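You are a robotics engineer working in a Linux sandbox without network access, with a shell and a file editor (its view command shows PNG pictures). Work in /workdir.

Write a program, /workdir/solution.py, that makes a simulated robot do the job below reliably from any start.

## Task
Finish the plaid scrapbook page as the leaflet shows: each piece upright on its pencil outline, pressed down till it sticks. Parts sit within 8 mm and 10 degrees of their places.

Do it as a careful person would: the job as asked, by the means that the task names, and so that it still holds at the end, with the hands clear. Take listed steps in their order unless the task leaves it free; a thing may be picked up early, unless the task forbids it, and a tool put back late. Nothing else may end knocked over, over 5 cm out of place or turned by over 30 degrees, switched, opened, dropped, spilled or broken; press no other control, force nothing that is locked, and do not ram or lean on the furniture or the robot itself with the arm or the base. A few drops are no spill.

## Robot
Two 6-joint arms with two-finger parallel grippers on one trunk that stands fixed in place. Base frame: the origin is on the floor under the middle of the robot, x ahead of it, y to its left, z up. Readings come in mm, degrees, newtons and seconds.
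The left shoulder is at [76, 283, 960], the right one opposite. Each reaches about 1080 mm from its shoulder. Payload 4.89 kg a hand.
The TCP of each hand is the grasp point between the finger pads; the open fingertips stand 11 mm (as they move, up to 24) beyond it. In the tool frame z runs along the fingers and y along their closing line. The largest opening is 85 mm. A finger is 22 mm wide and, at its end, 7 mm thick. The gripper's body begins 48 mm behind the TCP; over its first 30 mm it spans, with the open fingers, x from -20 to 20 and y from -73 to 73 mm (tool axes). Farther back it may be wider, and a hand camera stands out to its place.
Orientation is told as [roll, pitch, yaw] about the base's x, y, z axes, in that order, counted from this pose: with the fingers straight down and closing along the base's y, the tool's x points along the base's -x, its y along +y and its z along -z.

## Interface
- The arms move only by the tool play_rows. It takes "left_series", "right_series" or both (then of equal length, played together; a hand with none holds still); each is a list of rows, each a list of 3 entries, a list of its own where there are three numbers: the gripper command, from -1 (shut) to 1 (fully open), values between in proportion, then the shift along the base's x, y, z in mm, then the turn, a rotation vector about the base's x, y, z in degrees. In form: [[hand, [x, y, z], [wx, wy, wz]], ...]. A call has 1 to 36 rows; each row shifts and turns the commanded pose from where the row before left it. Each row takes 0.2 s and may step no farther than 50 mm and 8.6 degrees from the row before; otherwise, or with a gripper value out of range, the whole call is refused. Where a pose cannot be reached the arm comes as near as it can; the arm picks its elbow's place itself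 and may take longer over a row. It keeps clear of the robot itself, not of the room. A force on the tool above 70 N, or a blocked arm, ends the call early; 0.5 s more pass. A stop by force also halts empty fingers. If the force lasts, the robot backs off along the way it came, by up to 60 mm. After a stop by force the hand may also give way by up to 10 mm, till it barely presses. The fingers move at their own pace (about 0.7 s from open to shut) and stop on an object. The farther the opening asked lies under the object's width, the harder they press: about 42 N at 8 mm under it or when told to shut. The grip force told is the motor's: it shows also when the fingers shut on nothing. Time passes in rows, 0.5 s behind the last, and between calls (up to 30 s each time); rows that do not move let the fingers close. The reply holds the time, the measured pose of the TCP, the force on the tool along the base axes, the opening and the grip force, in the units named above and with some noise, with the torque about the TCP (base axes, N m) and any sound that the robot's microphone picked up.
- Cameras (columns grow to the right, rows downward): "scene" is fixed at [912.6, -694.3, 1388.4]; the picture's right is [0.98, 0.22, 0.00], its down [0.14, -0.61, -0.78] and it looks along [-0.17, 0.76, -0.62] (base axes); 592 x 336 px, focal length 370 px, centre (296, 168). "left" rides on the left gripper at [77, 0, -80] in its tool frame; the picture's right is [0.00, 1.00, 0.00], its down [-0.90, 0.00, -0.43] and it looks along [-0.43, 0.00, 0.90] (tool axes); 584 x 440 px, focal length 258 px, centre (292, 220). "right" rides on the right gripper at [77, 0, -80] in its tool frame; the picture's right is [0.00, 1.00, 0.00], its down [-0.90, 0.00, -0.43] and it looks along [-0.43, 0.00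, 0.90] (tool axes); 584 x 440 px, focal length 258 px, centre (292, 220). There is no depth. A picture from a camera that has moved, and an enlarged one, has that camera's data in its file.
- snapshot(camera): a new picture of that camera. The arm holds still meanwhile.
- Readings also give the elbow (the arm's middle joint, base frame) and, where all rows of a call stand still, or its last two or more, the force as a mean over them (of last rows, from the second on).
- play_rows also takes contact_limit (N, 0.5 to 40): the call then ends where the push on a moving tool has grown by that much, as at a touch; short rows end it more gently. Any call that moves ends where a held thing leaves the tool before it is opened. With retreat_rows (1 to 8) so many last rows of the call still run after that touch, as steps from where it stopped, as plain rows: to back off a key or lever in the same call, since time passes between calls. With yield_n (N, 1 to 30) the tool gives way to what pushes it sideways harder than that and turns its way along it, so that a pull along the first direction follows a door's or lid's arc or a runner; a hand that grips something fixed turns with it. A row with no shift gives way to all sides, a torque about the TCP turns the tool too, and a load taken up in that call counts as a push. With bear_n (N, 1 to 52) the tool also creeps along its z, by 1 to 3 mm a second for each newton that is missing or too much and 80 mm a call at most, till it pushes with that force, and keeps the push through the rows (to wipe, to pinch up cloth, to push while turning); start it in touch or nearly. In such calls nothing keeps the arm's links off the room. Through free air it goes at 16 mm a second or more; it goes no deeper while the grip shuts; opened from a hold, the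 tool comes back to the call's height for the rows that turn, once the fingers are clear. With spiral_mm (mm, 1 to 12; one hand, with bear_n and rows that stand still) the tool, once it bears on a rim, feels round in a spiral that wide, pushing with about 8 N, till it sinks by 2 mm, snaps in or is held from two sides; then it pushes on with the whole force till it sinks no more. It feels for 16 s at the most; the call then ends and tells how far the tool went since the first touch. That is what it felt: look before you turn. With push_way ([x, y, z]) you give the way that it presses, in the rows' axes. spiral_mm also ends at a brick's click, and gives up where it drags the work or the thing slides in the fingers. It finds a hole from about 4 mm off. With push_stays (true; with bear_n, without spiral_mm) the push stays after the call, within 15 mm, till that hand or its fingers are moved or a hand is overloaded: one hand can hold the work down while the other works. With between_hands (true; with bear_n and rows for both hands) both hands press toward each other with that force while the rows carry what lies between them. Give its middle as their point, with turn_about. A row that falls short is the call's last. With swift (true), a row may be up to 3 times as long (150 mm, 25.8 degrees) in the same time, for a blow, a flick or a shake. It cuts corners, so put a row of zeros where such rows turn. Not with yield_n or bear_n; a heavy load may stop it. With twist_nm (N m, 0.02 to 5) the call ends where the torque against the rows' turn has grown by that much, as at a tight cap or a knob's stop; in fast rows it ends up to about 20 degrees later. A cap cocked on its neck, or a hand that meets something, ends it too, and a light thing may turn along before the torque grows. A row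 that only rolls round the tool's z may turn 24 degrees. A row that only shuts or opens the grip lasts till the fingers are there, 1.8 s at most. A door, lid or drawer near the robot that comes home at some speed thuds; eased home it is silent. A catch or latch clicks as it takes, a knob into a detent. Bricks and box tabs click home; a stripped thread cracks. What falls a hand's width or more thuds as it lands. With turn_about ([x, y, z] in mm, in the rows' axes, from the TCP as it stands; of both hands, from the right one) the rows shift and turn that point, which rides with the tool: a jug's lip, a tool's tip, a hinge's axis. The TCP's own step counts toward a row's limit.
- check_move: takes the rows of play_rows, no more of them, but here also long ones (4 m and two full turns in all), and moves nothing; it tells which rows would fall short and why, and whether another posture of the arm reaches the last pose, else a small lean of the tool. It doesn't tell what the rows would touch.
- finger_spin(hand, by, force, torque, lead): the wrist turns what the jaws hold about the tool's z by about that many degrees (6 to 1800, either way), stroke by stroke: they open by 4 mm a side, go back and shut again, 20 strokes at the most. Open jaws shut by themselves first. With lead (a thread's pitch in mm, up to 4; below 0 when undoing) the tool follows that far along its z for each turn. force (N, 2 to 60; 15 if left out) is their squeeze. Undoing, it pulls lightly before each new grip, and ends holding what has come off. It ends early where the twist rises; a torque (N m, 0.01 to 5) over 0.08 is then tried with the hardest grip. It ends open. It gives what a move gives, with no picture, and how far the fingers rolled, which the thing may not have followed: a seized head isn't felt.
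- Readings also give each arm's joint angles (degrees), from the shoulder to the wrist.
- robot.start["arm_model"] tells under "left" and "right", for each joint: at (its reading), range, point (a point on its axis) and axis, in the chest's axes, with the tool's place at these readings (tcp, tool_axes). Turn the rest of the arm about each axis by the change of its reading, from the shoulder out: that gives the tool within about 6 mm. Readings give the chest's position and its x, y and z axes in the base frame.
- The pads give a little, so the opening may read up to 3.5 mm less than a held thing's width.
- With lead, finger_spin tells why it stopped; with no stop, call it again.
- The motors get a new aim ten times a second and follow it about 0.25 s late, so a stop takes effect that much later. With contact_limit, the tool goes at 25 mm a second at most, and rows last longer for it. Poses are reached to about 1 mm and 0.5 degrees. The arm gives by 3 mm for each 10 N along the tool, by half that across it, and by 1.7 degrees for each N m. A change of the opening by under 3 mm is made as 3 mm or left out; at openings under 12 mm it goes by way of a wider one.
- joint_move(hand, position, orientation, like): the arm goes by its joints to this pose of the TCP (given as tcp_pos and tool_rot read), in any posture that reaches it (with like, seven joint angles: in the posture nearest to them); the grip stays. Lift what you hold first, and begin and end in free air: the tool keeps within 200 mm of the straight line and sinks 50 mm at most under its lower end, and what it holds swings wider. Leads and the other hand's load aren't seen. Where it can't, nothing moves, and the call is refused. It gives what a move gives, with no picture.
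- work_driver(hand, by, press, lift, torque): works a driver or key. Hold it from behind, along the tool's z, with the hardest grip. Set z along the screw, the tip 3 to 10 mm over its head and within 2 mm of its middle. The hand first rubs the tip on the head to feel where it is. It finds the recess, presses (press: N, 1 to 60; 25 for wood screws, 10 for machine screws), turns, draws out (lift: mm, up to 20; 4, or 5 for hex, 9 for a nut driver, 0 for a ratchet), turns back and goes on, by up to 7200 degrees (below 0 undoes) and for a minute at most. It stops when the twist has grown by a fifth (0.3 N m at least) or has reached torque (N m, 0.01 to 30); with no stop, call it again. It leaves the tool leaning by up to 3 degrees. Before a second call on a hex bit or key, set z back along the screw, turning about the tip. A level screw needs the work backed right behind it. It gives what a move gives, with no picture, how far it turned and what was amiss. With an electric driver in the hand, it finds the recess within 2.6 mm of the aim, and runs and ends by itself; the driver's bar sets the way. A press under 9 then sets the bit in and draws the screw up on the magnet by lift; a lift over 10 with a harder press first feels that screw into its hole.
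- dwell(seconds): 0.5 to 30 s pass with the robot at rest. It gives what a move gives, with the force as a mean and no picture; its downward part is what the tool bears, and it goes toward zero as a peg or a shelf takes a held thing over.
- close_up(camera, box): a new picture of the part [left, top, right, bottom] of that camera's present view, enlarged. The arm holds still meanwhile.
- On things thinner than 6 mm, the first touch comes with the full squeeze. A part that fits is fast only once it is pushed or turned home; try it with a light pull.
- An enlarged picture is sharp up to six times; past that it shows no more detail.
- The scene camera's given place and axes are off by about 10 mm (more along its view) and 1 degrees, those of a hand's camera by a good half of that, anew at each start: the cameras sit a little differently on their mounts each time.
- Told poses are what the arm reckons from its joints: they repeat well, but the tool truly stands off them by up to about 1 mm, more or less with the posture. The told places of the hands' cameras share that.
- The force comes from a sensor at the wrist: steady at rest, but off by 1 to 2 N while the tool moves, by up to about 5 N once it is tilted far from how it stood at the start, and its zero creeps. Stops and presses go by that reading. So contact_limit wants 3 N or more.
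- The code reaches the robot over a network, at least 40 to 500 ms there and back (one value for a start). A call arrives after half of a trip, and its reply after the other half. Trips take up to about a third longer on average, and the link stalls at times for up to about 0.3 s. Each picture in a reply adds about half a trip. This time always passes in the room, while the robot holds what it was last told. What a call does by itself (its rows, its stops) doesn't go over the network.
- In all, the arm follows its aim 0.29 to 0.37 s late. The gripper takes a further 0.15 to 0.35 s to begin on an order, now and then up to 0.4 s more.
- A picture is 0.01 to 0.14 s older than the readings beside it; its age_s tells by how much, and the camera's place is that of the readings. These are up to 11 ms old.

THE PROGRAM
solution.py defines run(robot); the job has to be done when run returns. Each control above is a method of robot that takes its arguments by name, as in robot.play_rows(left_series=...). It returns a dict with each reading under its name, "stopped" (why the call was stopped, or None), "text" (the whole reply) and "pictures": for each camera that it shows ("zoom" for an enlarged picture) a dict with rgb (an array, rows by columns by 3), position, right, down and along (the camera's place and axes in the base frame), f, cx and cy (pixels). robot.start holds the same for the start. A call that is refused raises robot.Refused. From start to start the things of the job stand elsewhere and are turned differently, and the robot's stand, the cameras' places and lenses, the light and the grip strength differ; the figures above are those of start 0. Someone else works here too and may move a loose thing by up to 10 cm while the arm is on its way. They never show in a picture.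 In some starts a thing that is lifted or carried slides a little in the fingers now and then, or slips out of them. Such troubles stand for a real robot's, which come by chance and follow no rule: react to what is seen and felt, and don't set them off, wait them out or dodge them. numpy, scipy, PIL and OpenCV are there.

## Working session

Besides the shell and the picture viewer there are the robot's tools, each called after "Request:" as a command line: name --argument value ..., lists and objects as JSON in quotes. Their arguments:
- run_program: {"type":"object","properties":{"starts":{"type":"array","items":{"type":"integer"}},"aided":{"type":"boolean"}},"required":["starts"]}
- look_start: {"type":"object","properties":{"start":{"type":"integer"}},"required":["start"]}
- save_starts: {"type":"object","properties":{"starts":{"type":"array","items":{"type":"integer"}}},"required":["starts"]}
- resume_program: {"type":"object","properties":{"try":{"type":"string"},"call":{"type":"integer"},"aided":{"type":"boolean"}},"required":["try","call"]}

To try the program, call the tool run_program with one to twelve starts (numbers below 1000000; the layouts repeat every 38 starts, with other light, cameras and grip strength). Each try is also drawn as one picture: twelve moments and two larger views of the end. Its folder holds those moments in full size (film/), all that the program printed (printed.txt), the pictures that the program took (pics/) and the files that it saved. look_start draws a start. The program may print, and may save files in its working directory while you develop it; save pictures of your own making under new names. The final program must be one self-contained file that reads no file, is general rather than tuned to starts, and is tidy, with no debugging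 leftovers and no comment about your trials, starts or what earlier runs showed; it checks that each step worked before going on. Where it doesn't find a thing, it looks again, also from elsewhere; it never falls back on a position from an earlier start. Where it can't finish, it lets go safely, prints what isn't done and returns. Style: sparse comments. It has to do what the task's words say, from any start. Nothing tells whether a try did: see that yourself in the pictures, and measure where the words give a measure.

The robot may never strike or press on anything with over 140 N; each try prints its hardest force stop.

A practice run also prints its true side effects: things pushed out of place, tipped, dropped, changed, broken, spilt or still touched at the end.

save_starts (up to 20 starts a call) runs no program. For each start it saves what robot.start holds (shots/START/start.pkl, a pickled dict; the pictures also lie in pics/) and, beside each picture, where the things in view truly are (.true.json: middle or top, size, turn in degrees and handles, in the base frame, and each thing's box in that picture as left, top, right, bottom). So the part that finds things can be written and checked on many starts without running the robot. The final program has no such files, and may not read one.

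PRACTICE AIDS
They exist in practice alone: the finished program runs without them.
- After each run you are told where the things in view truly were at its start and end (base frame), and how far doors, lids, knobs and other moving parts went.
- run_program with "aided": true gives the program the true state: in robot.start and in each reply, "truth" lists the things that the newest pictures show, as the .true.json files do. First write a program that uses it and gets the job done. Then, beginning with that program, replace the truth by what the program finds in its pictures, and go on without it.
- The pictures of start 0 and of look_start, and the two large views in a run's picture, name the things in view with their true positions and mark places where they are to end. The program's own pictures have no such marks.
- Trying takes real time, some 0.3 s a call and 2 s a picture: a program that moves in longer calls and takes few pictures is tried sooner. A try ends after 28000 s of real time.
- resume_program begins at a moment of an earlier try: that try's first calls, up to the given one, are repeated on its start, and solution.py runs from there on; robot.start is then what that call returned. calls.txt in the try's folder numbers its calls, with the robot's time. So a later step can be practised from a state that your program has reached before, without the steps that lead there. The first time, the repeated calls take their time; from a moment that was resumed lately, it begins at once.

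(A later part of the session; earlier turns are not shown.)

View /workdir/pics/scenes_0.png

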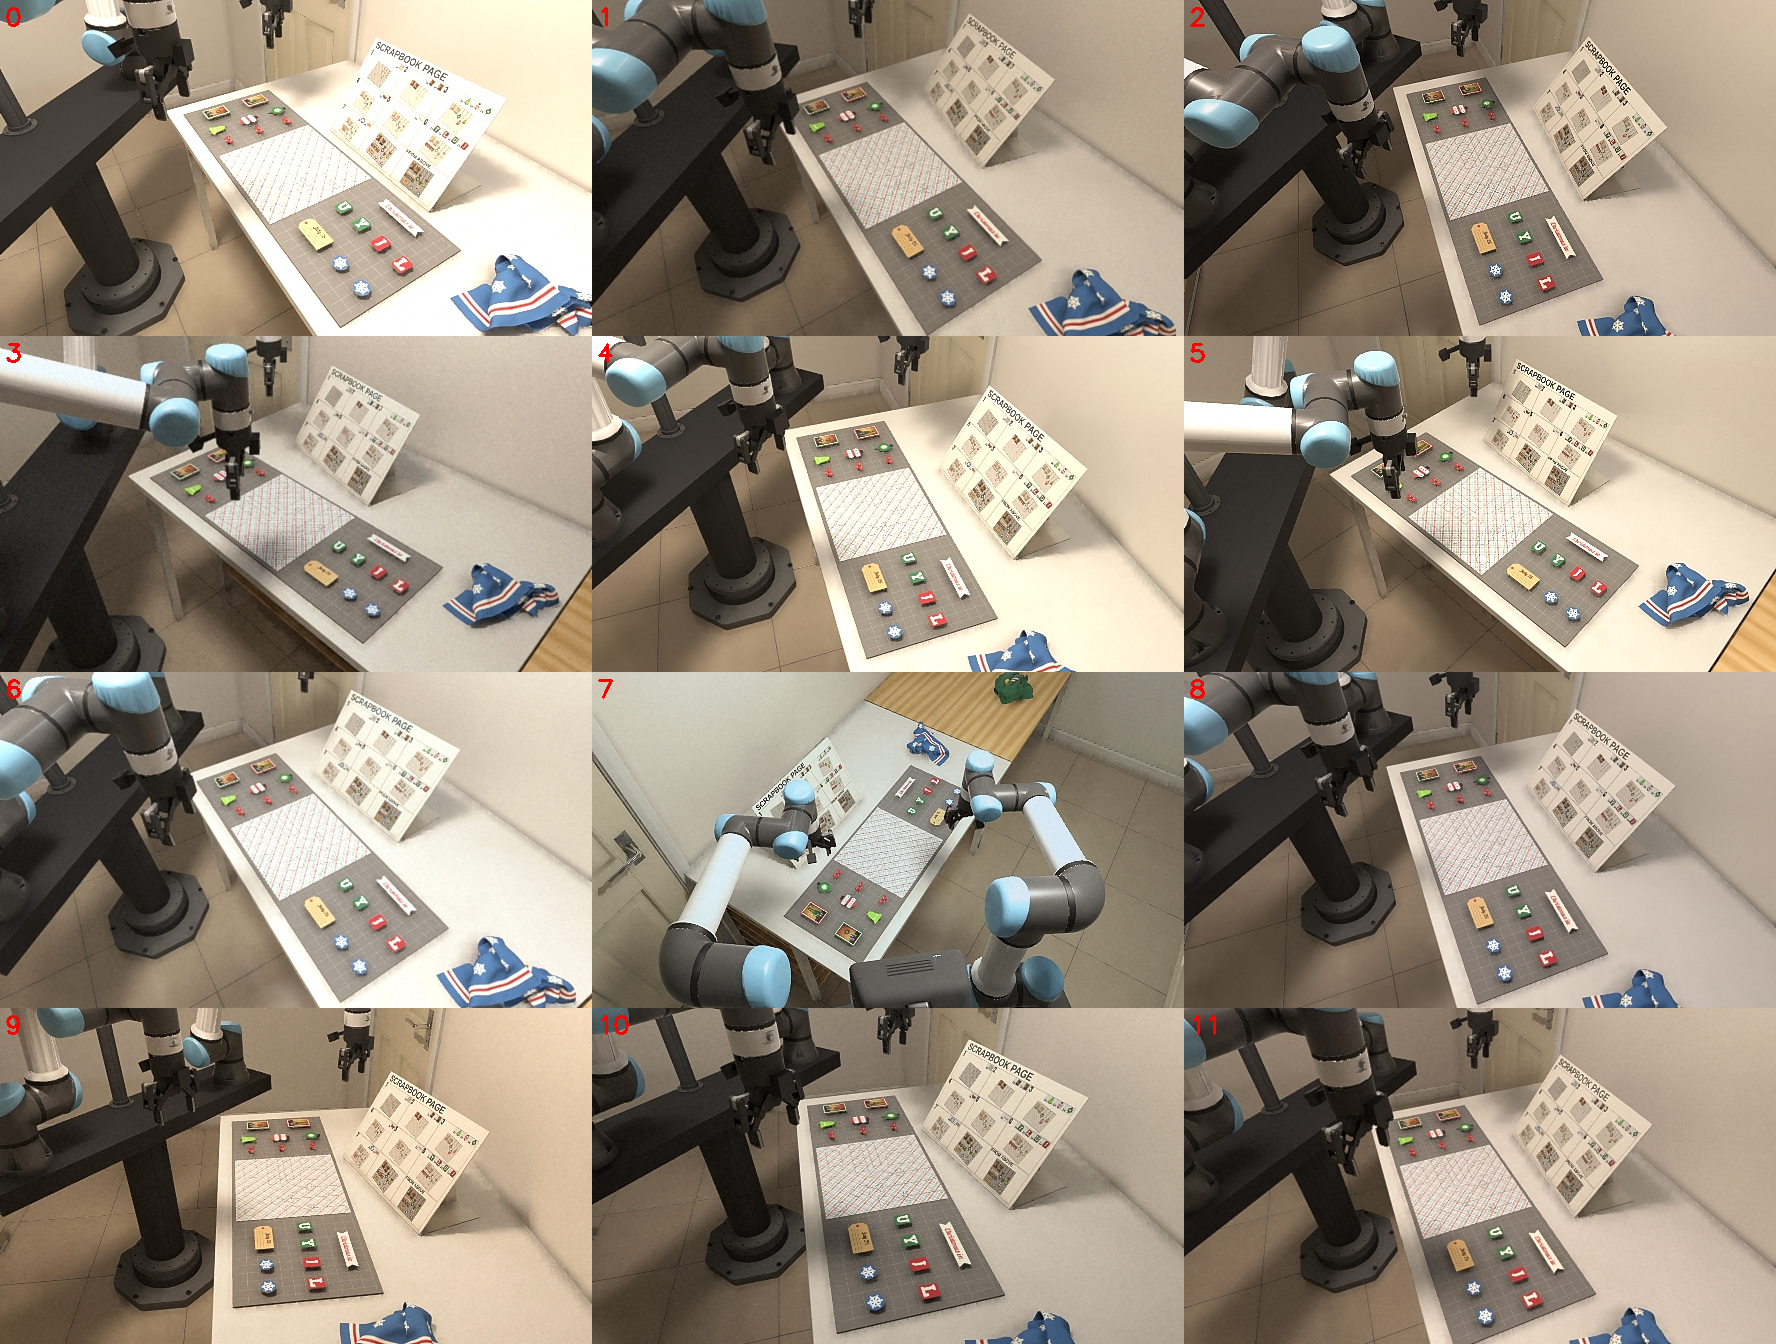

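View /workdir/pics/scenes_24.png

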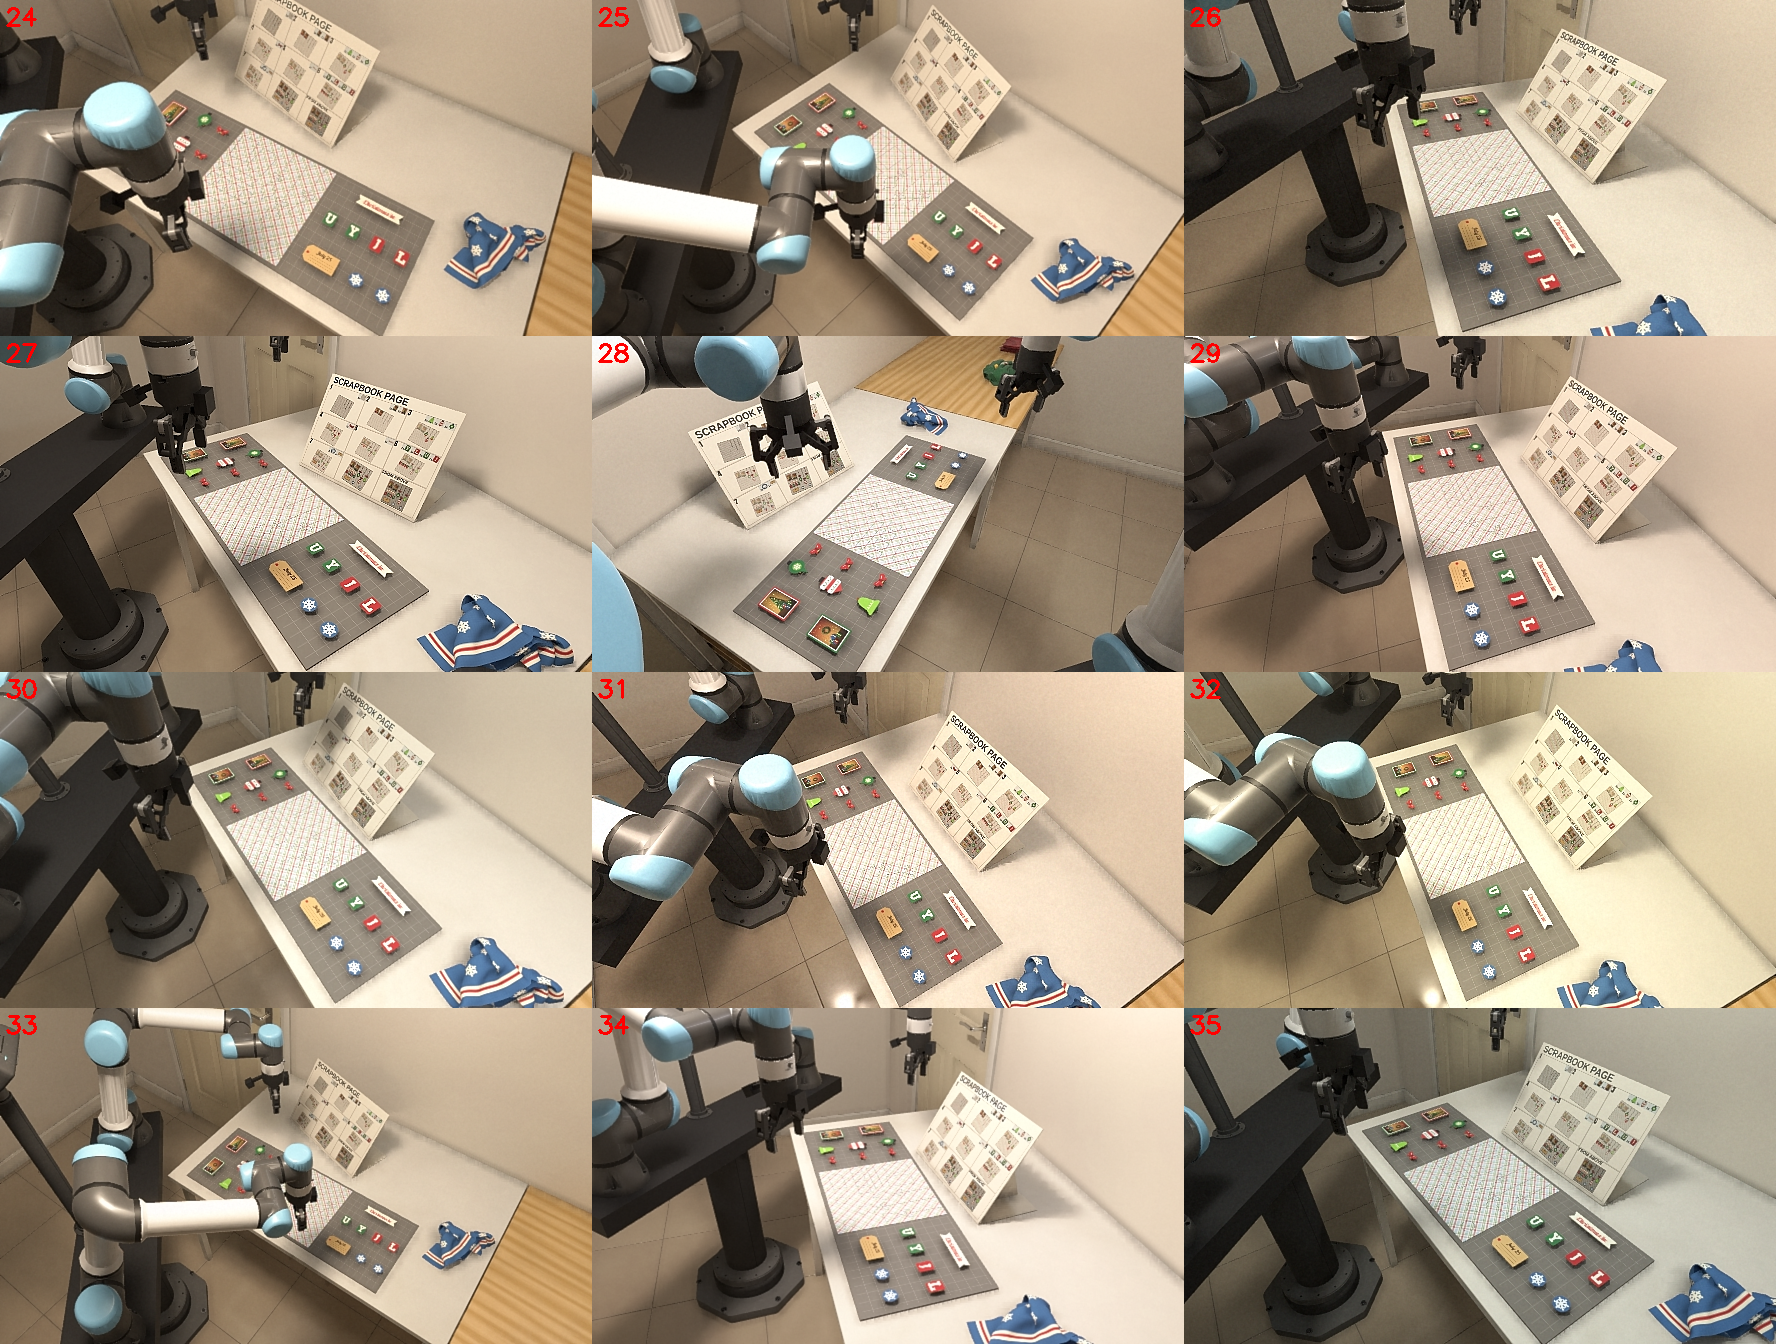

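```bash
cd /workdir; python -c "
import json,pickle,numpy as np
c,s=np.cos(np.radians(-45)),np.sin(np.radians(-45))
R=np.array([[c,-s],[s,c]])
for i in range(38):
    t={}
    for cam in ['scene','left','right']:
        for x in json.load(open(f'shots/{i}/pics/000_{cam}.true.json'))['things']:
            t[(x['name'],tuple(x['centre']))]=x
    ref=[x for x in t.values() if x['name']=='title banner'][0]
    o=np.array(ref['centre'][:2])
    st=pickle.load(open(f'shots/{i}/start.pkl','rb'))
    print(i,o,st['left_tcp_pos'],st['right_tcp_pos'],st['left_tool_rot'],st['right_tool_rot'],st['chest position'])
    if i in(0,1,7,24): print([(x['name'],((np.array(x['centre'][:2])-o)@R).round().tolist(),x['centre'][2]) for x in t.values()])
"
cat > solution.py <<'E'
import numpy as np
def run(robot):
    r = robot.close_up(camera='scene', box=[345, 30, 515, 220])
    print(r['text'])
    print({k:(v if k!='rgb' else v.shape) for k,v in r['pictures']['zoom'].items()})
    for box in ([350,40,450,120],[420,60,510,150],[345,100,435,170],[390,130,490,215]):
        r = robot.close_up(camera='scene', box=box)
    r = robot.close_up(camera='scene', box=[215, 120, 375, 230])
E
```

```text
0 [1008.  -74.] [597.6, 345.9, 988.3] [540.0, -150.1, 1042.5] [-0.2, 0.0, 0.0] [0.0, 0.0, 0.0] [-0.1, -0.2, 960.3]
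[('chipboard bauble', [-570.0, -6.0], 755.0), ('striped ornament', [-570.0, -110.0], 755.0), ('chipboard bell', [-570.0, -215.0], 755.0), ('chipboard bow', [-500.0, -11.0], 755.0), ('chipboard bow', [-500.0, -111.0], 755.0), ('chipboard bow', [-501.0, -211.0], 755.0), ('matted snapshot', [-670.0, -35.0], 755.0), ('matted snapshot', [-670.0, -180.0], 755.0), ('title banner', [0.0, 0.0], 755.0), ('letter j tile', [35.0, -91.0], 755.0), ('letter u tile', [-95.0, -91.0], 755.0), ('letter l tile', [100.0, -91.0], 755.0), ('letter y tile', [-30.0, -91.0], 755.0), ('date tag', [-65.0, -195.0], 755.0), ('snowflake disc', [30.0, -195.0], 755.0), ('snowflake disc', [98.0, -195.0], 755.0)]
1 [ 972. -110.] [562.1, 234.3, 1062.5] [521.9, -203.8, 1010.8] [0.0, 0.0, 0.0] [0.0, 0.1, 0.0] [-0.1, 0.1, 959.9]
[('chipboard bauble', [-570.0, -4.0], 755.0), ('striped ornament', [-570.0, -109.0], 755.0), ('chipboard bell', [-570.0, -215.0], 755.0), ('chipboard bow', [-501.0, -10.0], 755.0), ('chipboard bow', [-500.0, -110.0], 755.0), ('chipboard bow', [-500.0, -210.0], 755.0), ('matted snapshot', [-670.0, -35.0], 755.0), ('matted snapshot', [-670.0, -180.0], 755.0), ('title banner', [0.0, 0.0], 755.0), ('letter j tile', [35.0, -90.0], 755.0), ('letter u tile', [-95.0, -90.0], 755.0), ('letter l tile', [100.0, -90.0], 755.0), ('letter y tile', [-30.0, -90.0], 755.0), ('date tag', [-65.0, -195.0], 755.0), ('snowflake disc', [30.0, -194.0], 755.0), ('snowflake disc', [98.0, -194.0], 755.0)]
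2 [972. -39.] [543.3, 276.9, 1032.1] [534.2, -170.3, 986.5] [0.0, 0.0, 0.0] [-0.1, 0.1, -0.1] [0.0, 0.2, 960.0]
3 [ 972. -110.] [644.1, 349.7, 998.4] [596.9, -166.0, 998.5] [0.0, 0.0, 0.1] [0.0, 0.0, 0.0] [-0.1, 0.1, 960.1]
4 [ 972. -110.] [635.6, 320.8, 1028.6] [555.2, -232.1, 1083.7] [0.0, 0.0, 0.0] [0.3, 0.2, -0.4] [0.2, 0.1, 960.2]
5 [1008. -145.] [704.5, 273.0, 1015.9] [533.0, -173.0, 1043.5] [0.0, 0.0, 0.0] [0.0, 0.0, 0.0] [-0.0, -0.1, 960.1]
6 [1008. -145.] [667.3, 329.2, 1067.3] [534.4, -261.1, 1024.8] [0.0, 0.0, 0.0] [-0.1, -0.1, 0.1] [0.1, 0.1, 959.9]
7 [1008. -286.] [546.2, 127.9, 1059.1] [578.1, -369.2, 1031.5] [0.0, -0.1, 0.1] [0.0, 0.0, 0.0] [-0.2, 0.0, 960.0]
[('chipboard bauble', [-570.0, -6.0], 755.0), ('striped ornament', [-570.0, -110.0], 755.0), ('chipboard bell', [-570.0, -215.0], 755.0), ('chipboard bow', [-500.0, -11.0], 755.0), ('chipboard bow', [-500.0, -111.0], 755.0), ('chipboard bow', [-501.0, -211.0], 755.0), ('matted snapshot', [-670.0, -35.0], 755.0), ('matted snapshot', [-670.0, -180.0], 755.0), ('title banner', [0.0, 0.0], 755.0), ('letter j tile', [35.0, -91.0], 755.0), ('letter u tile', [-95.0, -91.0], 755.0), ('letter l tile', [100.0, -91.0], 755.0), ('letter y tile', [-30.0, -91.0], 755.0), ('date tag', [-65.0, -195.0], 755.0), ('snowflake disc', [30.0, -195.0], 755.0), ('snowflake disc', [98.0, -196.0], 755.0)]
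8 [1008.  -74.] [550.0, 290.5, 1001.5] [533.8, -171.2, 1028.6] [0.0, 0.0, 0.0] [0.0, 0.0, 0.0] [-0.1, 0.2, 959.8]
9 [ 972. -110.] [680.3, 354.2, 985.0] [555.1, -230.4, 1035.5] [0.0, 0.0, 0.0] [0.0, -0.1, 0.1] [-0.0, -0.0, 960.1]
10 [1008. -145.] [625.5, 245.4, 999.8] [681.9, -277.7, 1011.1] [0.0, -0.1, 0.0] [0.0, -0.1, 0.1] [0.1, -0.0, 960.1]
11 [ 972. -180.] [603.1, 275.9, 988.4] [649.4, -330.6, 1057.8] [0.0, 0.0, 0.0] [0.1, 0.0, 0.0] [-0.1, -0.1, 960.0]
12 [ 972. -110.] [541.4, 303.0, 1079.0] [531.3, -179.1, 1075.9] [0.0, 0.0, 0.0] [-0.1, 0.1, 0.0] [-0.1, 0.1, 960.2]
13 [ 972. -180.] [625.1, 247.5, 1032.5] [584.3, -244.2, 1012.7] [0.0, 0.0, 0.0] [0.0, 0.0, 0.1] [0.1, 0.0, 960.0]
14 [ 972. -180.] [536.6, 162.3, 1034.4] [518.9, -212.7, 1075.4] [0.0, 0.0, 0.0] [0.0, 0.0, 0.0] [0.1, 0.0, 959.9]
15 [ 972. -180.] [541.3, 145.2, 1041.0] [603.0, -275.6, 1023.4] [0.0, 0.0, 0.0] [0.0, 0.0, 0.0] [-0.1, -0.2, 959.9]
16 [1008. -216.] [542.4, 142.6, 1062.4] [672.0, -346.5, 1041.5] [0.0, -0.1, 0.0] [0.0, 0.0, 0.0] [0.1, -0.2, 960.1]
17 [1008.  -74.] [561.2, 248.4, 1054.2] [654.5, -153.1, 983.6] [0.0, 0.0, 0.0] [0.0, 0.0, 0.0] [0.1, -0.1, 960.0]
18 [1008.  -74.] [572.5, 235.5, 1006.6] [537.4, -159.9, 1060.9] [0.0, 0.0, 0.1] [0.0, 0.0, 0.0] [0.2, -0.0, 960.0]
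19 [1008. -216.] [537.7, 160.0, 1085.3] [639.2, -334.1, 1084.9] [0.0, 0.0, 0.1] [0.1, 0.0, 0.0] [-0.0, 0.1, 960.0]
20 [1008.  -74.] [616.2, 262.9, 1010.7] [646.6, -274.3, 1073.1] [0.0, 0.0, 0.0] [0.0, 0.0, 0.0] [0.1, 0.0, 960.1]
21 [ 972. -110.] [660.0, 346.7, 1056.6] [519.7, -210.2, 1085.8] [0.0, 0.0, 0.0] [0.0, 0.0, 0.1] [0.0, 0.0, 960.0]
22 [1008. -145.] [549.5, 282.7, 1008.3] [625.4, -282.0, 1085.6] [0.0, 0.0, 0.0] [0.1, -0.1, 0.1] [0.0, -0.0, 959.9]
23 [1008. -216.] [572.3, 179.8, 987.8] [694.5, -319.1, 1011.5] [0.0, 0.0, 0.1] [0.0, -0.1, 0.0] [-0.0, -0.2, 959.9]
24 [1008. -286.] [645.3, 161.1, 989.7] [567.1, -343.9, 1033.2] [0.0, -0.1, 0.0] [0.0, 0.0, 0.0] [-0.0, 0.2, 960.0]
[('chipboard bauble', [-570.0, -6.0], 755.0), ('striped ornament', [-570.0, -110.0], 755.0), ('chipboard bell', [-570.0, -215.0], 755.0), ('chipboard bow', [-500.0, -11.0], 755.0), ('chipboard bow', [-500.0, -111.0], 755.0), ('chipboard bow', [-501.0, -211.0], 755.0), ('matted snapshot', [-670.0, -35.0], 755.0), ('title banner', [0.0, 0.0], 755.0), ('letter j tile', [35.0, -91.0], 755.0), ('letter u tile', [-95.0, -91.0], 755.0), ('letter l tile', [100.0, -91.0], 755.0), ('letter y tile', [-30.0, -91.0], 755.0), ('date tag', [-65.0, -195.0], 755.0), ('snowflake disc', [30.0, -195.0], 755.0), ('snowflake disc', [98.0, -196.0], 755.0), ('leaflet', [-387.0, 251.0], 873.0)]
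25 [ 972. -110.] [600.4, 317.0, 1046.4] [630.4, -295.8, 1007.3] [0.0, 0.1, -0.1] [0.0, 0.0, 0.0] [0.0, 0.0, 959.9]
26 [ 972. -180.] [516.0, 218.9, 1032.0] [690.5, -337.3, 1042.5] [0.0, 0.0, 0.0] [0.0, 0.0, -0.1] [0.0, 0.1, 960.0]
27 [972. -39.] [650.9, 417.4, 1070.7] [620.6, -138.2, 1049.6] [0.0, 0.0, 0.0] [0.0, 0.0, 0.0] [-0.1, -0.1, 960.1]
28 [ 972. -180.] [539.0, 153.9, 1081.2] [661.4, -387.2, 1058.9] [0.0, 0.0, 0.0] [0.0, -0.1, 0.0] [-0.1, -0.1, 960.1]
29 [1008. -216.] [579.7, 181.1, 997.4] [622.1, -336.5, 983.9] [0.0, 0.0, 0.0] [0.0, 0.0, 0.0] [-0.1, -0.1, 960.0]
30 [ 972. -110.] [655.9, 260.8, 1016.2] [513.2, -224.8, 1065.3] [0.0, 0.0, 0.1] [0.0, 0.0, 0.1] [-0.1, 0.2, 959.9]
31 [1008. -145.] [562.5, 249.6, 1048.4] [658.9, -267.9, 1026.3] [0.0, 0.0, 0.0] [0.0, 0.0, 0.0] [-0.1, 0.0, 959.8]
32 [1008. -216.] [589.8, 217.7, 978.4] [675.8, -345.1, 1007.0] [0.0, 0.0, 0.0] [0.0, -0.1, 0.0] [-0.0, -0.1, 959.9]
33 [ 972. -110.] [631.8, 231.3, 1069.5] [642.5, -219.0, 1007.2] [0.0, 0.0, 0.0] [0.0, 0.0, 0.0] [-0.1, -0.0, 960.0]
34 [ 972. -180.] [638.0, 286.0, 980.9] [606.5, -326.4, 1040.6] [0.0, 0.0, 0.0] [-0.1, 0.0, 0.1] [0.1, 0.1, 960.0]
35 [ 972. -180.] [688.8, 227.1, 1033.7] [491.7, -268.5, 1065.3] [0.0, 0.0, 0.0] [0.2, 0.0, 0.1] [0.1, -0.1, 960.1]
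36 [1008.  -74.] [530.1, 298.2, 1043.6] [670.4, -236.3, 1063.7] [0.0, 0.0, 0.0] [0.0, -0.1, 0.0] [-0.1, -0.1, 959.9]
37 [972. -39.] [603.0, 427.1, 1081.7] [419.5, -564.9, 1091.5] [-0.1, 0.1, 0.0] [-0.1, -0.1, 0.0] [-0.0, -0.1, 960.0]
```

Request:
run_program --starts '[0]'

```text
start 0: the program ran to its end; ended at 1 s after 6 calls; force stops 0; side effects: none; picture: runs/004_start0/film.png
truly, at the start (base frame, mm): chipboard bauble middle [601.0, 325.0, 755.0], turned -45.0 degrees; striped ornament middle [527.0, 251.0, 755.0], turned -45.0 degrees; chipboard bell middle [453.0, 177.0, 755.0], turned -45.0 degrees; chipboard bow middle [647.0, 272.0, 755.0], turned -45.0 degrees; chipboard bow middle [576.0, 201.0, 755.0], turned -45.0 degrees; chipboard bow middle [505.0, 131.0, 755.0], turned -45.0 degrees; matted snapshot middle [509.0, 375.0, 755.0], turned -45.0 degrees; matted snapshot middle [407.0, 272.0, 755.0], turned -45.0 degrees; title banner middle [1008.0, -74.0, 755.0], turned -45.0 degrees; letter j tile middle [969.0, -163.0, 755.0], turned -45.0 degrees; letter u tile middle [877.0, -71.0, 755.0], turned -45.0 degrees; letter l tile middle [1015.0, -209.0, 755.0], turned -45.0 degrees; letter y tile middle [923.0, -117.0, 755.0], turned -45.0 degrees; date tag middle [824.0, -166.0, 755.0], turned -45.0 degrees; snowflake disc middle [891.0, -233.0, 755.0], turned -45.0 degrees; snowflake disc middle [939.0, -281.0, 755.0], turned -45.0 degrees
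truly, at the end (base frame, mm): chipboard bauble middle [601.0, 325.0, 755.0], turned -45.0 degrees; striped ornament middle [527.0, 251.0, 755.0], turned -45.0 degrees; chipboard bell middle [453.0, 177.0, 755.0], turned -45.0 degrees; chipboard bow middle [647.0, 272.0, 755.0], turned -45.0 degrees; chipboard bow middle [576.0, 201.0, 755.0], turned -45.0 degrees; chipboard bow middle [505.0, 131.0, 755.0], turned -45.0 degrees; matted snapshot middle [509.0, 375.0, 755.0], turned -45.0 degrees; matted snapshot middle [407.0, 272.0, 755.0], turned -45.0 degrees; title banner middle [1008.0, -74.0, 755.0], turned -45.0 degrees; letter j tile middle [969.0, -163.0, 755.0], turned -45.0 degrees; letter u tile middle [877.0, -71.0, 755.0], turned -45.0 degrees; letter l tile middle [1015.0, -209.0, 755.0], turned -45.0 degrees; letter y tile middle [923.0, -117.0, 755.0], turned -45.0 degrees; date tag middle [824.0, -166.0, 755.0], turned -45.0 degrees; snowflake disc middle [891.0, -233.0, 755.0], turned -45.0 degrees; snowflake disc middle [939.0, -281.0, 755.0], turned -45.0 degrees
1.77 times; it has an f, cx and cy of its own
{'position': array([ 912.6, -694.3, 1388.4]), 'right': array([0.9752, 0.2214, 0.    ]), 'down': array([ 0.1374, -0.6053, -0.784 ]), 'along': array([-0.1736,  0.7646, -0.6207]), 'f': 653.7, 'cx': 68.5, 'cy': 244.0, 'age_s': 0.068, 'rgb': (336, 592, 3)}
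```

```bash
cd /workdir; ls -R runs/004_start0; cat runs/004_start0/calls.txt; python -c "
import cv2,glob,numpy as np
fs=sorted(glob.glob('runs/004_start0/pics/*zoom*.png'))
ims=[cv2.imread(f) for f in fs]
cv2.imwrite('pics/a.png',np.vstack([np.hstack(ims[r*2:r*2+2]) for r in range(3)]))
"
```

```text
runs/004_start0:
calls.txt
film
film.png
pics
printed.txt
solution.py

runs/004_start0/film:
00_0s.png
01_0s.png
02_0s.png
03_0s.png
04_0s.png
05_0s.png
06_1s.png
07_1s.png
08_1s.png
09_1s.png
10_1s.png
11_1s.png

runs/004_start0/pics:
000_left.json
000_left.png
000_right.json
000_right.png
000_scene.json
000_scene.png
001_zoom.json
001_zoom.png
002_zoom.json
002_zoom.png
003_zoom.json
003_zoom.png
004_zoom.json
004_zoom.png
005_zoom.json
005_zoom.png
006_zoom.json
006_zoom.png
1 0.1 s close_up
2 0.4 s close_up
3 0.6 s close_up
4 0.8 s close_up
5 1.1 s close_up
6 1.3 s close_up
```

View /workdir/pics/a.png

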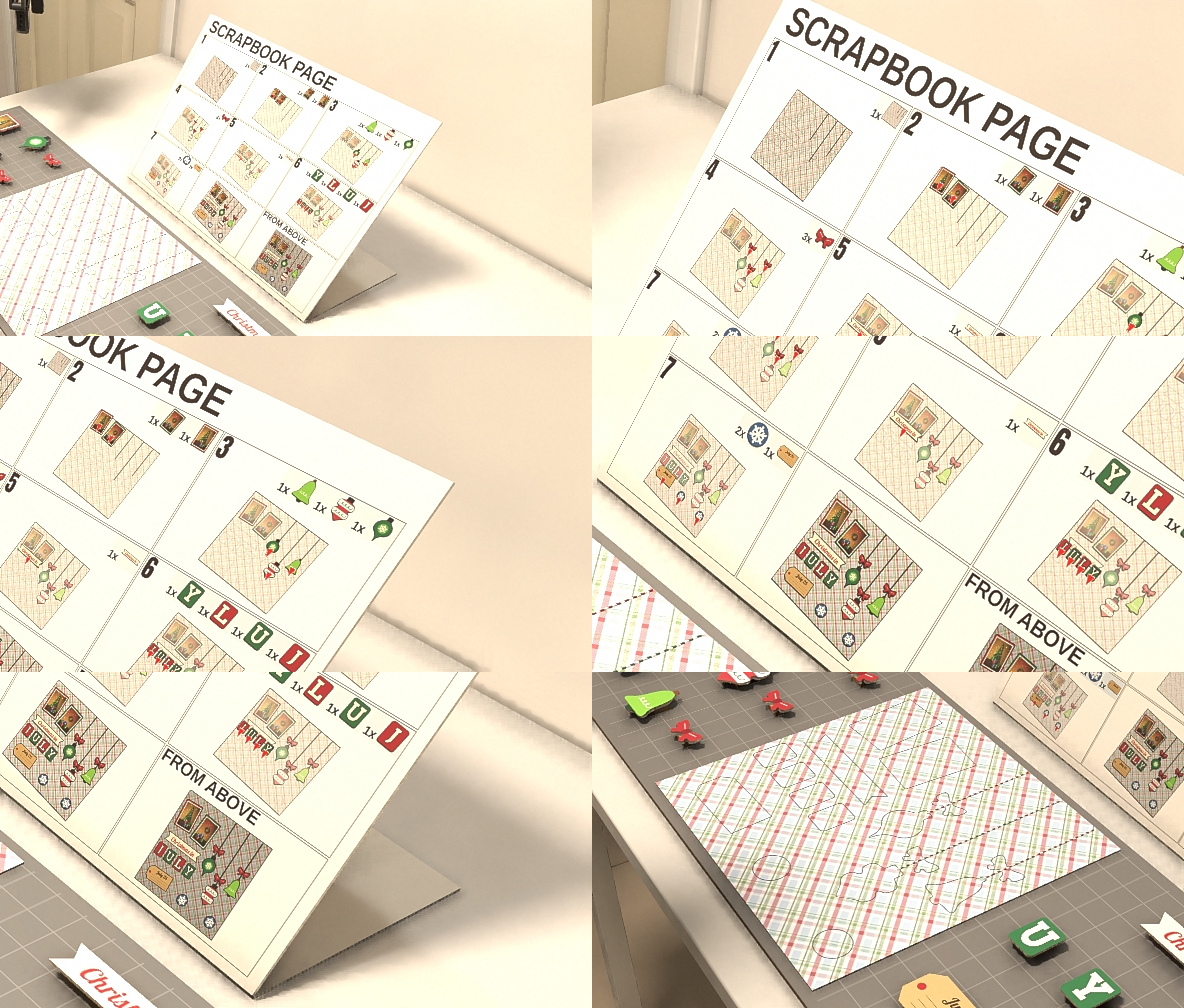

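View /workdir/runs/004_start0/film.png

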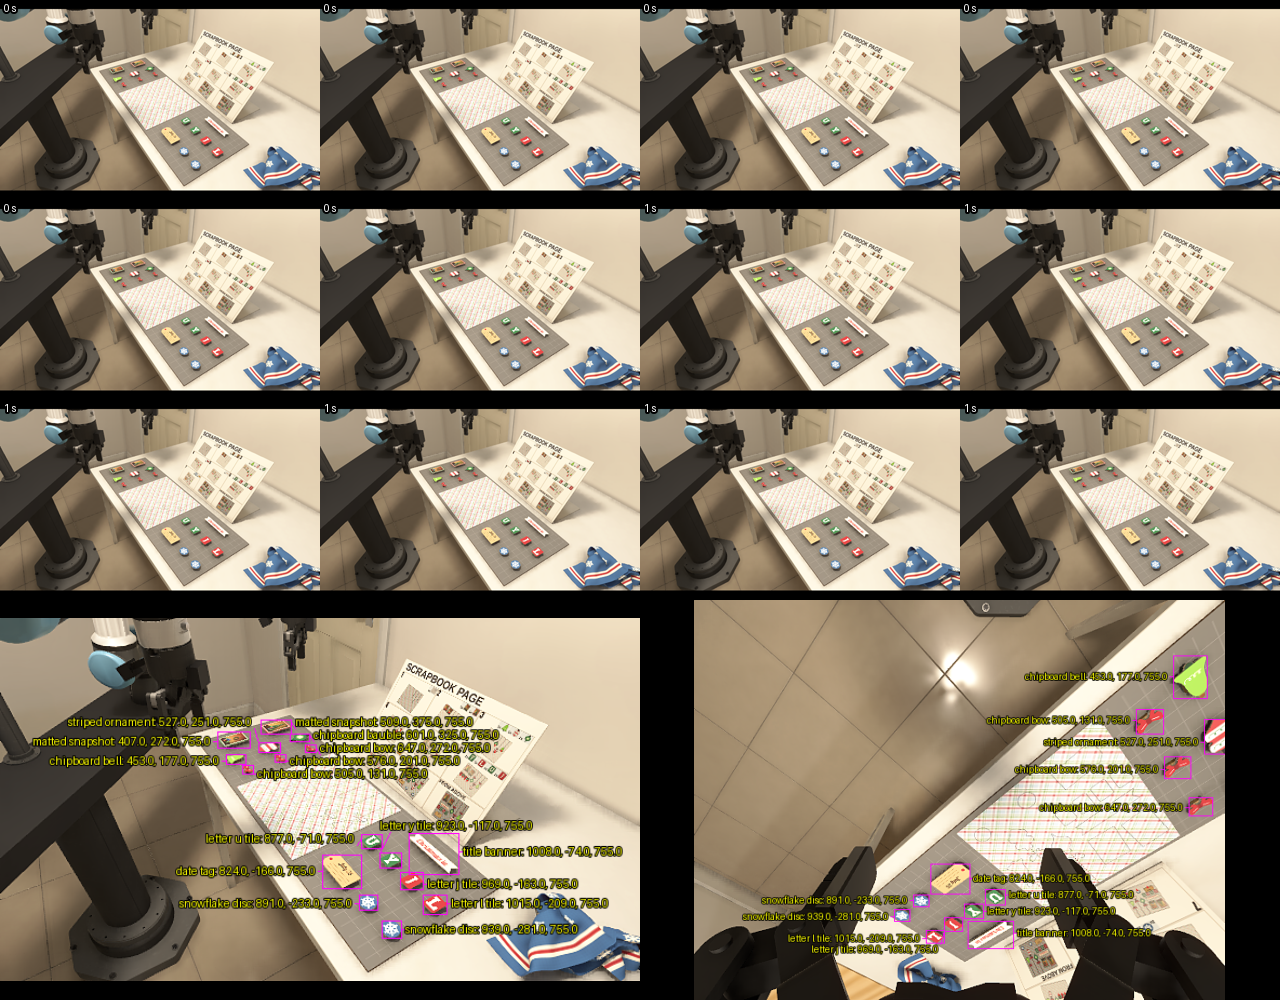

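```bash
cd /workdir; mkdir -p dev; cat > dev/base.py <<'E'
import numpy as np, cv2, pickle
from scipy.spatial.transform import Rotation as Rot
R0 = np.diag([-1., 1., -1.])
def rot_of(rpy): return Rot.from_euler('xyz', rpy, degrees=True).as_matrix() @ R0
def rz(a): return Rot.from_euler('z', a, degrees=True).as_matrix()
class B:
    def __init__(s, robot):
        s.r = robot; s.last = robot.start; s.g = {'left': 1., 'right': 1.}; s.shots = []
    def pose(s, h): return np.array(s.last[h+'_tcp_pos'], float), rot_of(s.last[h+'_tool_rot'])
    def rows(s, h, p, R=None, g=None, step=40, astep=8):
        p0, Q = s.pose(h)
        if R is None: R = Q
        if g is not None: s.g[h] = g
        d = np.array(p, float) - p0; w = np.degrees(Rot.from_matrix(R @ Q.T).as_rotvec())
        n = int(max(1, np.ceil(np.linalg.norm(d)/step), np.ceil(np.linalg.norm(w)/astep)))
        return [[s.g[h], (d/n).tolist(), (w/n).tolist()]]*n
    def go(s, h, p, R=None, g=None, step=40, **kw):
        rows = s.rows(h, p, R, g, step)
        for i in range(0, len(rows), 36):
            s.last = s.r.play_rows(**{h+'_series': rows[i:i+36]}, **kw)
        print(h, 'to', np.round(p,1), '->', s.last[h+'_tcp_pos'], s.last[h+'_tool_rot'], s.last[h+'_wrist_force'], s.last[h+'_finger_gap'], s.last[h+'_grip_force'], s.last['stopped'], list(s.last.get('pictures',{})))
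        return s.last
    def snap(s, cam, box=None, tag=''):
        if box is None: p = s.r.snapshot(camera=cam)['pictures'][cam]
        else: p = s.r.close_up(camera=cam, box=box)['pictures']['zoom']
        p = dict(p); p['tag'] = tag; p['cam'] = cam; p['box'] = box
        if cam != 'scene': p['pose'] = s.pose(cam)
        s.shots.append(p); return p
    def save(s): pickle.dump(s.shots, open('shots.pkl', 'wb'))
E
cat > dev/e1.py <<'E'
def run(robot):
    b = B(robot)
    print(robot.start['truth'])
    ban = [t for t in (robot.start['truth']['things'] if isinstance(robot.start['truth'],dict) else robot.start['truth']) if t['name']=='title banner'][0]
    U = np.array([.7071,-.7071,0]); V = np.array([.7071,.7071,0])
    o = np.array(ban['centre']) - 300*U - 110*V
    def at(u,v,z): return o + u*U + v*V + [0,0,z]
    def view(h, u, v, z, yaw, tiles=3, tag=''):
        R = rz(yaw) @ Rot.from_euler('y', 12, degrees=True).as_matrix() @ R0
        cam = at(u,v,z)
        b.go(h, cam - R @ np.array([77,0,-80.]), R)
        b.snap(h, tag=tag)
        for x in (0,1,2):
            for y in (0,1):
                b.snap(h, [60+x*150, 10+y*125, 60+x*150+170, 10+y*125+128], tag=tag)
    b.go('left', at(-330,-30,260), rz(0)@R0)
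    view('left', -300, 0, 290, 0, tag='leftgroup')
    view('right', 0, 0, 330, 45, tag='page')
    # leaflet
    R = rz(45) @ Rot.from_euler('y', -25, degrees=True).as_matrix() @ R0
    r = b.go('right', at(-60,60,250), R)
    print(r['text'])
    b.snap('right', tag='leaflet')
    view('right', 260, -40, 300, 0, tag='rightgroup')
    b.save()
E
cat dev/base.py dev/e1.py > solution.py
```

```text
(no output)
```

Request:
run_program --starts '[1]' --aided true

```text
start 1: the program ran to its end; ended at 17 s after 27 calls; force stops 0; side effects: none; picture: runs/005_start1/film.png
truly, at the start (base frame, mm): chipboard bauble middle [566.0, 290.0, 755.0], turned -45.0 degrees; striped ornament middle [492.0, 216.0, 755.0], turned -45.0 degrees; chipboard bell middle [417.0, 141.0, 755.0], turned -45.0 degrees; chipboard bow middle [611.0, 237.0, 755.0], turned -45.0 degrees; chipboard bow middle [541.0, 166.0, 755.0], turned -45.0 degrees; chipboard bow middle [470.0, 95.0, 755.0], turned -45.0 degrees; matted snapshot middle [474.0, 339.0, 755.0], turned -45.0 degrees; matted snapshot middle [371.0, 237.0, 755.0], turned -45.0 degrees; title banner middle [972.0, -110.0, 755.0], turned -45.0 degrees; letter j tile middle [933.0, -198.0, 755.0], turned -45.0 degrees; letter u tile middle [841.0, -106.0, 755.0], turned -45.0 degrees; letter l tile middle [979.0, -244.0, 755.0], turned -45.0 degrees; letter y tile middle [887.0, -152.0, 755.0], turned -45.0 degrees; date tag middle [788.0, -202.0, 755.0], turned -45.0 degrees; snowflake disc middle [856.0, -269.0, 755.0], turned -45.0 degrees; snowflake disc middle [904.0, -317.0, 755.0], turned -45.0 degrees
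truly, at the end (base frame, mm): chipboard bauble middle [566.0, 290.0, 755.0], turned -45.0 degrees; striped ornament middle [492.0, 216.0, 755.0], turned -45.0 degrees; chipboard bell middle [417.0, 141.0, 755.0], turned -45.0 degrees; chipboard bow middle [611.0, 237.0, 755.0], turned -45.0 degrees; chipboard bow middle [541.0, 166.0, 755.0], turned -45.0 degrees; chipboard bow middle [470.0, 95.0, 755.0], turned -45.0 degrees; matted snapshot middle [474.0, 339.0, 755.0], turned -45.0 degrees; matted snapshot middle [371.0, 237.0, 755.0], turned -45.0 degrees; title banner middle [972.0, -110.0, 755.0], turned -45.0 degrees; letter j tile middle [933.0, -198.0, 755.0], turned -45.0 degrees; letter u tile middle [841.0, -106.0, 755.0], turned -45.0 degrees; letter l tile middle [979.0, -244.0, 755.0], turned -45.0 degrees; letter y tile middle [887.0, -152.0, 755.0], turned -45.0 degrees; date tag middle [788.0, -202.0, 755.0], turned -45.0 degrees; snowflake disc middle [856.0, -269.0, 755.0], turned -45.0 degrees; snowflake disc middle [904.0, -317.0, 755.0], turned -45.0 degrees
0, 82.0, 5.0], 'yaw': -45.0, 'tilt': 0, 'foot_top_z': [753.0, 758.0]}, {'name': 'title banner', 'centre': [972.0, -110.0, 755.0], 'size': [124.0, 26.0, 5.0], 'yaw': -45.0, 'tilt': 0, 'foot_top_z': [753.0, 758.0]}, {'name': 'letter j tile', 'centre': [933.0, -198.0, 755.0], 'size': [29.0, 38.0, 5.0], 'yaw': -45.0, 'tilt': 0, 'foot_top_z': [753.0, 758.0]}, {'name': 'letter u tile', 'centre': [841.0, -106.0, 755.0], 'size': [29.0, 38.0, 5.0], 'yaw': -45.0, 'tilt': 0, 'foot_top_z': [753.0, 758.0]}, {'name': 'letter l tile', 'centre': [979.0, -244.0, 755.0], 'size': [29.0, 38.0, 5.0], 'yaw': -45.0, 'tilt': 0, 'foot_top_z': [753.0, 758.0]}, {'name': 'letter y tile', 'centre': [887.0, -152.0, 755.0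], 'size': [29.0, 38.0, 5.0], 'yaw': -45.0, 'tilt': 0, 'foot_top_z': [753.0, 758.0]}, {'name': 'date tag', 'centre': [788.0, -202.0, 755.0], 'size': [84.0, 44.0, 5.0], 'yaw': -45.0, 'tilt': 0, 'foot_top_z': [753.0, 758.0]}, {'name': 'snowflake disc', 'centre': [856.0, -269.0, 755.0], 'size': [34.0, 34.0, 5.0], 'yaw': -45.0, 'tilt': 0, 'foot_top_z': [753.0, 758.0]}, {'name': 'snowflake disc', 'centre': [904.0, -317.0, 755.0], 'size': [34.0, 34.0, 5.0], 'yaw': -45.0, 'tilt': 0, 'foot_top_z': [753.0, 758.0]}]
left to [ 427.5  236.5 1015. ] -> [428.0, 236.1, 1015.1] [0.0, -0.2, 0.1] [0.4, 0.0, 0.1] 85.1 0.1 None []
left to [528.6 236.5 950.7] -> [528.0, 236.9, 949.9] [0.1, 12.5, 0.0] [0.0, 0.4, -0.2] 85.1 0.0 None []
right to [723.6  65.8 990.7] -> [723.5, 66.7, 990.4] [0.2, 11.9, 44.9] [0.3, 0.1, -0.5] 85.1 0.1 None []
right to [ 682.1  109.2 1005. ] -> [682.4, 108.4, 1005.8] [-0.2, -24.7, 44.9] [-0.2, -0.4, -0.1] 85.1 0.0 None []
time_s: 12.1
left_tcp_pos: [528.2, 236.6, 950.1]
left_tool_rot: [0.1, 12.3, 0.0]
left_wrist_force: [0.0, 0.2, -0.5]
left_moment: [-0.04, 0.01, 0.02]
left_finger_gap: 85.1
left_grip_force: 0.0
left_joint angles: [5.4, 11.3, 0.0, 104.2, 103.3, 88.9, 5.3]
left_elbow: [142.0, 405.1, 1377.1]
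right_tcp_pos: [682.4, 108.4, 1005.8]
right_tool_rot: [-0.2, -24.7, 44.9]
right_wrist_force: [-0.2, -0.4, -0.1]
right_moment: [0.07, 0.01, 0.0]
right_finger_gap: 85.1
right_grip_force: 0.0
right_joint angles: [28.9, 34.4, 0.0, 74.2, 132.5, 83.6, -14.6]
right_elbow: [267.1, -297.9, 1310.9]
right joints allow a turn about the tool's z of: [190.0, -160.0]
chest position: [-0.1, 0.1, 959.9]
chest axes: [[1.0, -0.0001, 0.0], [0.0001, 1.0, 0.0], [0.0, 0.0, 1.0]]
right to [ 896.3 -187.8  960.7] -> [872.0, -155.4, 964.9] [1.7, 7.7, 5.3] [-0.3, -0.2, 0.2] 85.1 0.1 None []
```

```bash
cd /workdir; ls runs/005_start1; cat > dev/viz.py <<'E'
import numpy as np, cv2, pickle
U = np.array([.70711,-.70711,0]); V = np.array([.70711,.70711,0])
def proj(p, P):
    d = P - p['position']
    z = d @ p['along']
    return np.stack([p['cx'] + p['f']*(d@p['right'])/z, p['cy'] + p['f']*(d@p['down'])/z], -1)
def rect(p, o, ur, vr, res):
    u = np.arange(ur[0], ur[1], res); v = np.arange(vr[1], vr[0], -res)
    P = o + u[None,:,None]*U + v[:,None,None]*V
    m = (proj(p, P) - .5).astype(np.float32)
    im = cv2.remap(p['rgb'], m[...,0], m[...,1], cv2.INTER_LINEAR)
    h,w = p['rgb'].shape[:2]
    ok = (m[...,0]>0)&(m[...,0]<w-1)&(m[...,1]>0)&(m[...,1]<h-1)
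    return im, ok
def mosaic(ps, o, ur, vr, res):
    out=None
    for p in ps:
        im, ok = rect(p,o,ur,vr,res)
        if out is None: out = im.copy()
        out[ok]=im[ok]
    return out
def w(name, im): cv2.imwrite('/workdir/pics/'+name+'.png', im[...,::-1] if im.ndim==3 else im)
E
python -c "
import sys; sys.path.insert(0,'dev')
from viz import *
S=pickle.load(open('runs/005_start1/shots.pkl','rb'))
o=np.array([972,-110,753.])-300*U-110*V
w('a',np.vstack([np.hstack([s['rgb'] for s in S if s['box'] is None][i:i+2]) for i in (0,2)]))
w('page',mosaic([s for s in S if s['tag']=='page'],o,(-180,180),(-180,180),.3))
o[2]=758
w('lg',mosaic([s for s in S if s['tag']=='leftgroup'],o,(-440,-140),(-180,180),.3))
w('rg',mosaic([s for s in S if s['tag']=='rightgroup'],o,(140,460),(-180,180),.3))
"
```

```text
calls.txt
film
film.png
pics
printed.txt
shots.pkl
solution.py
```

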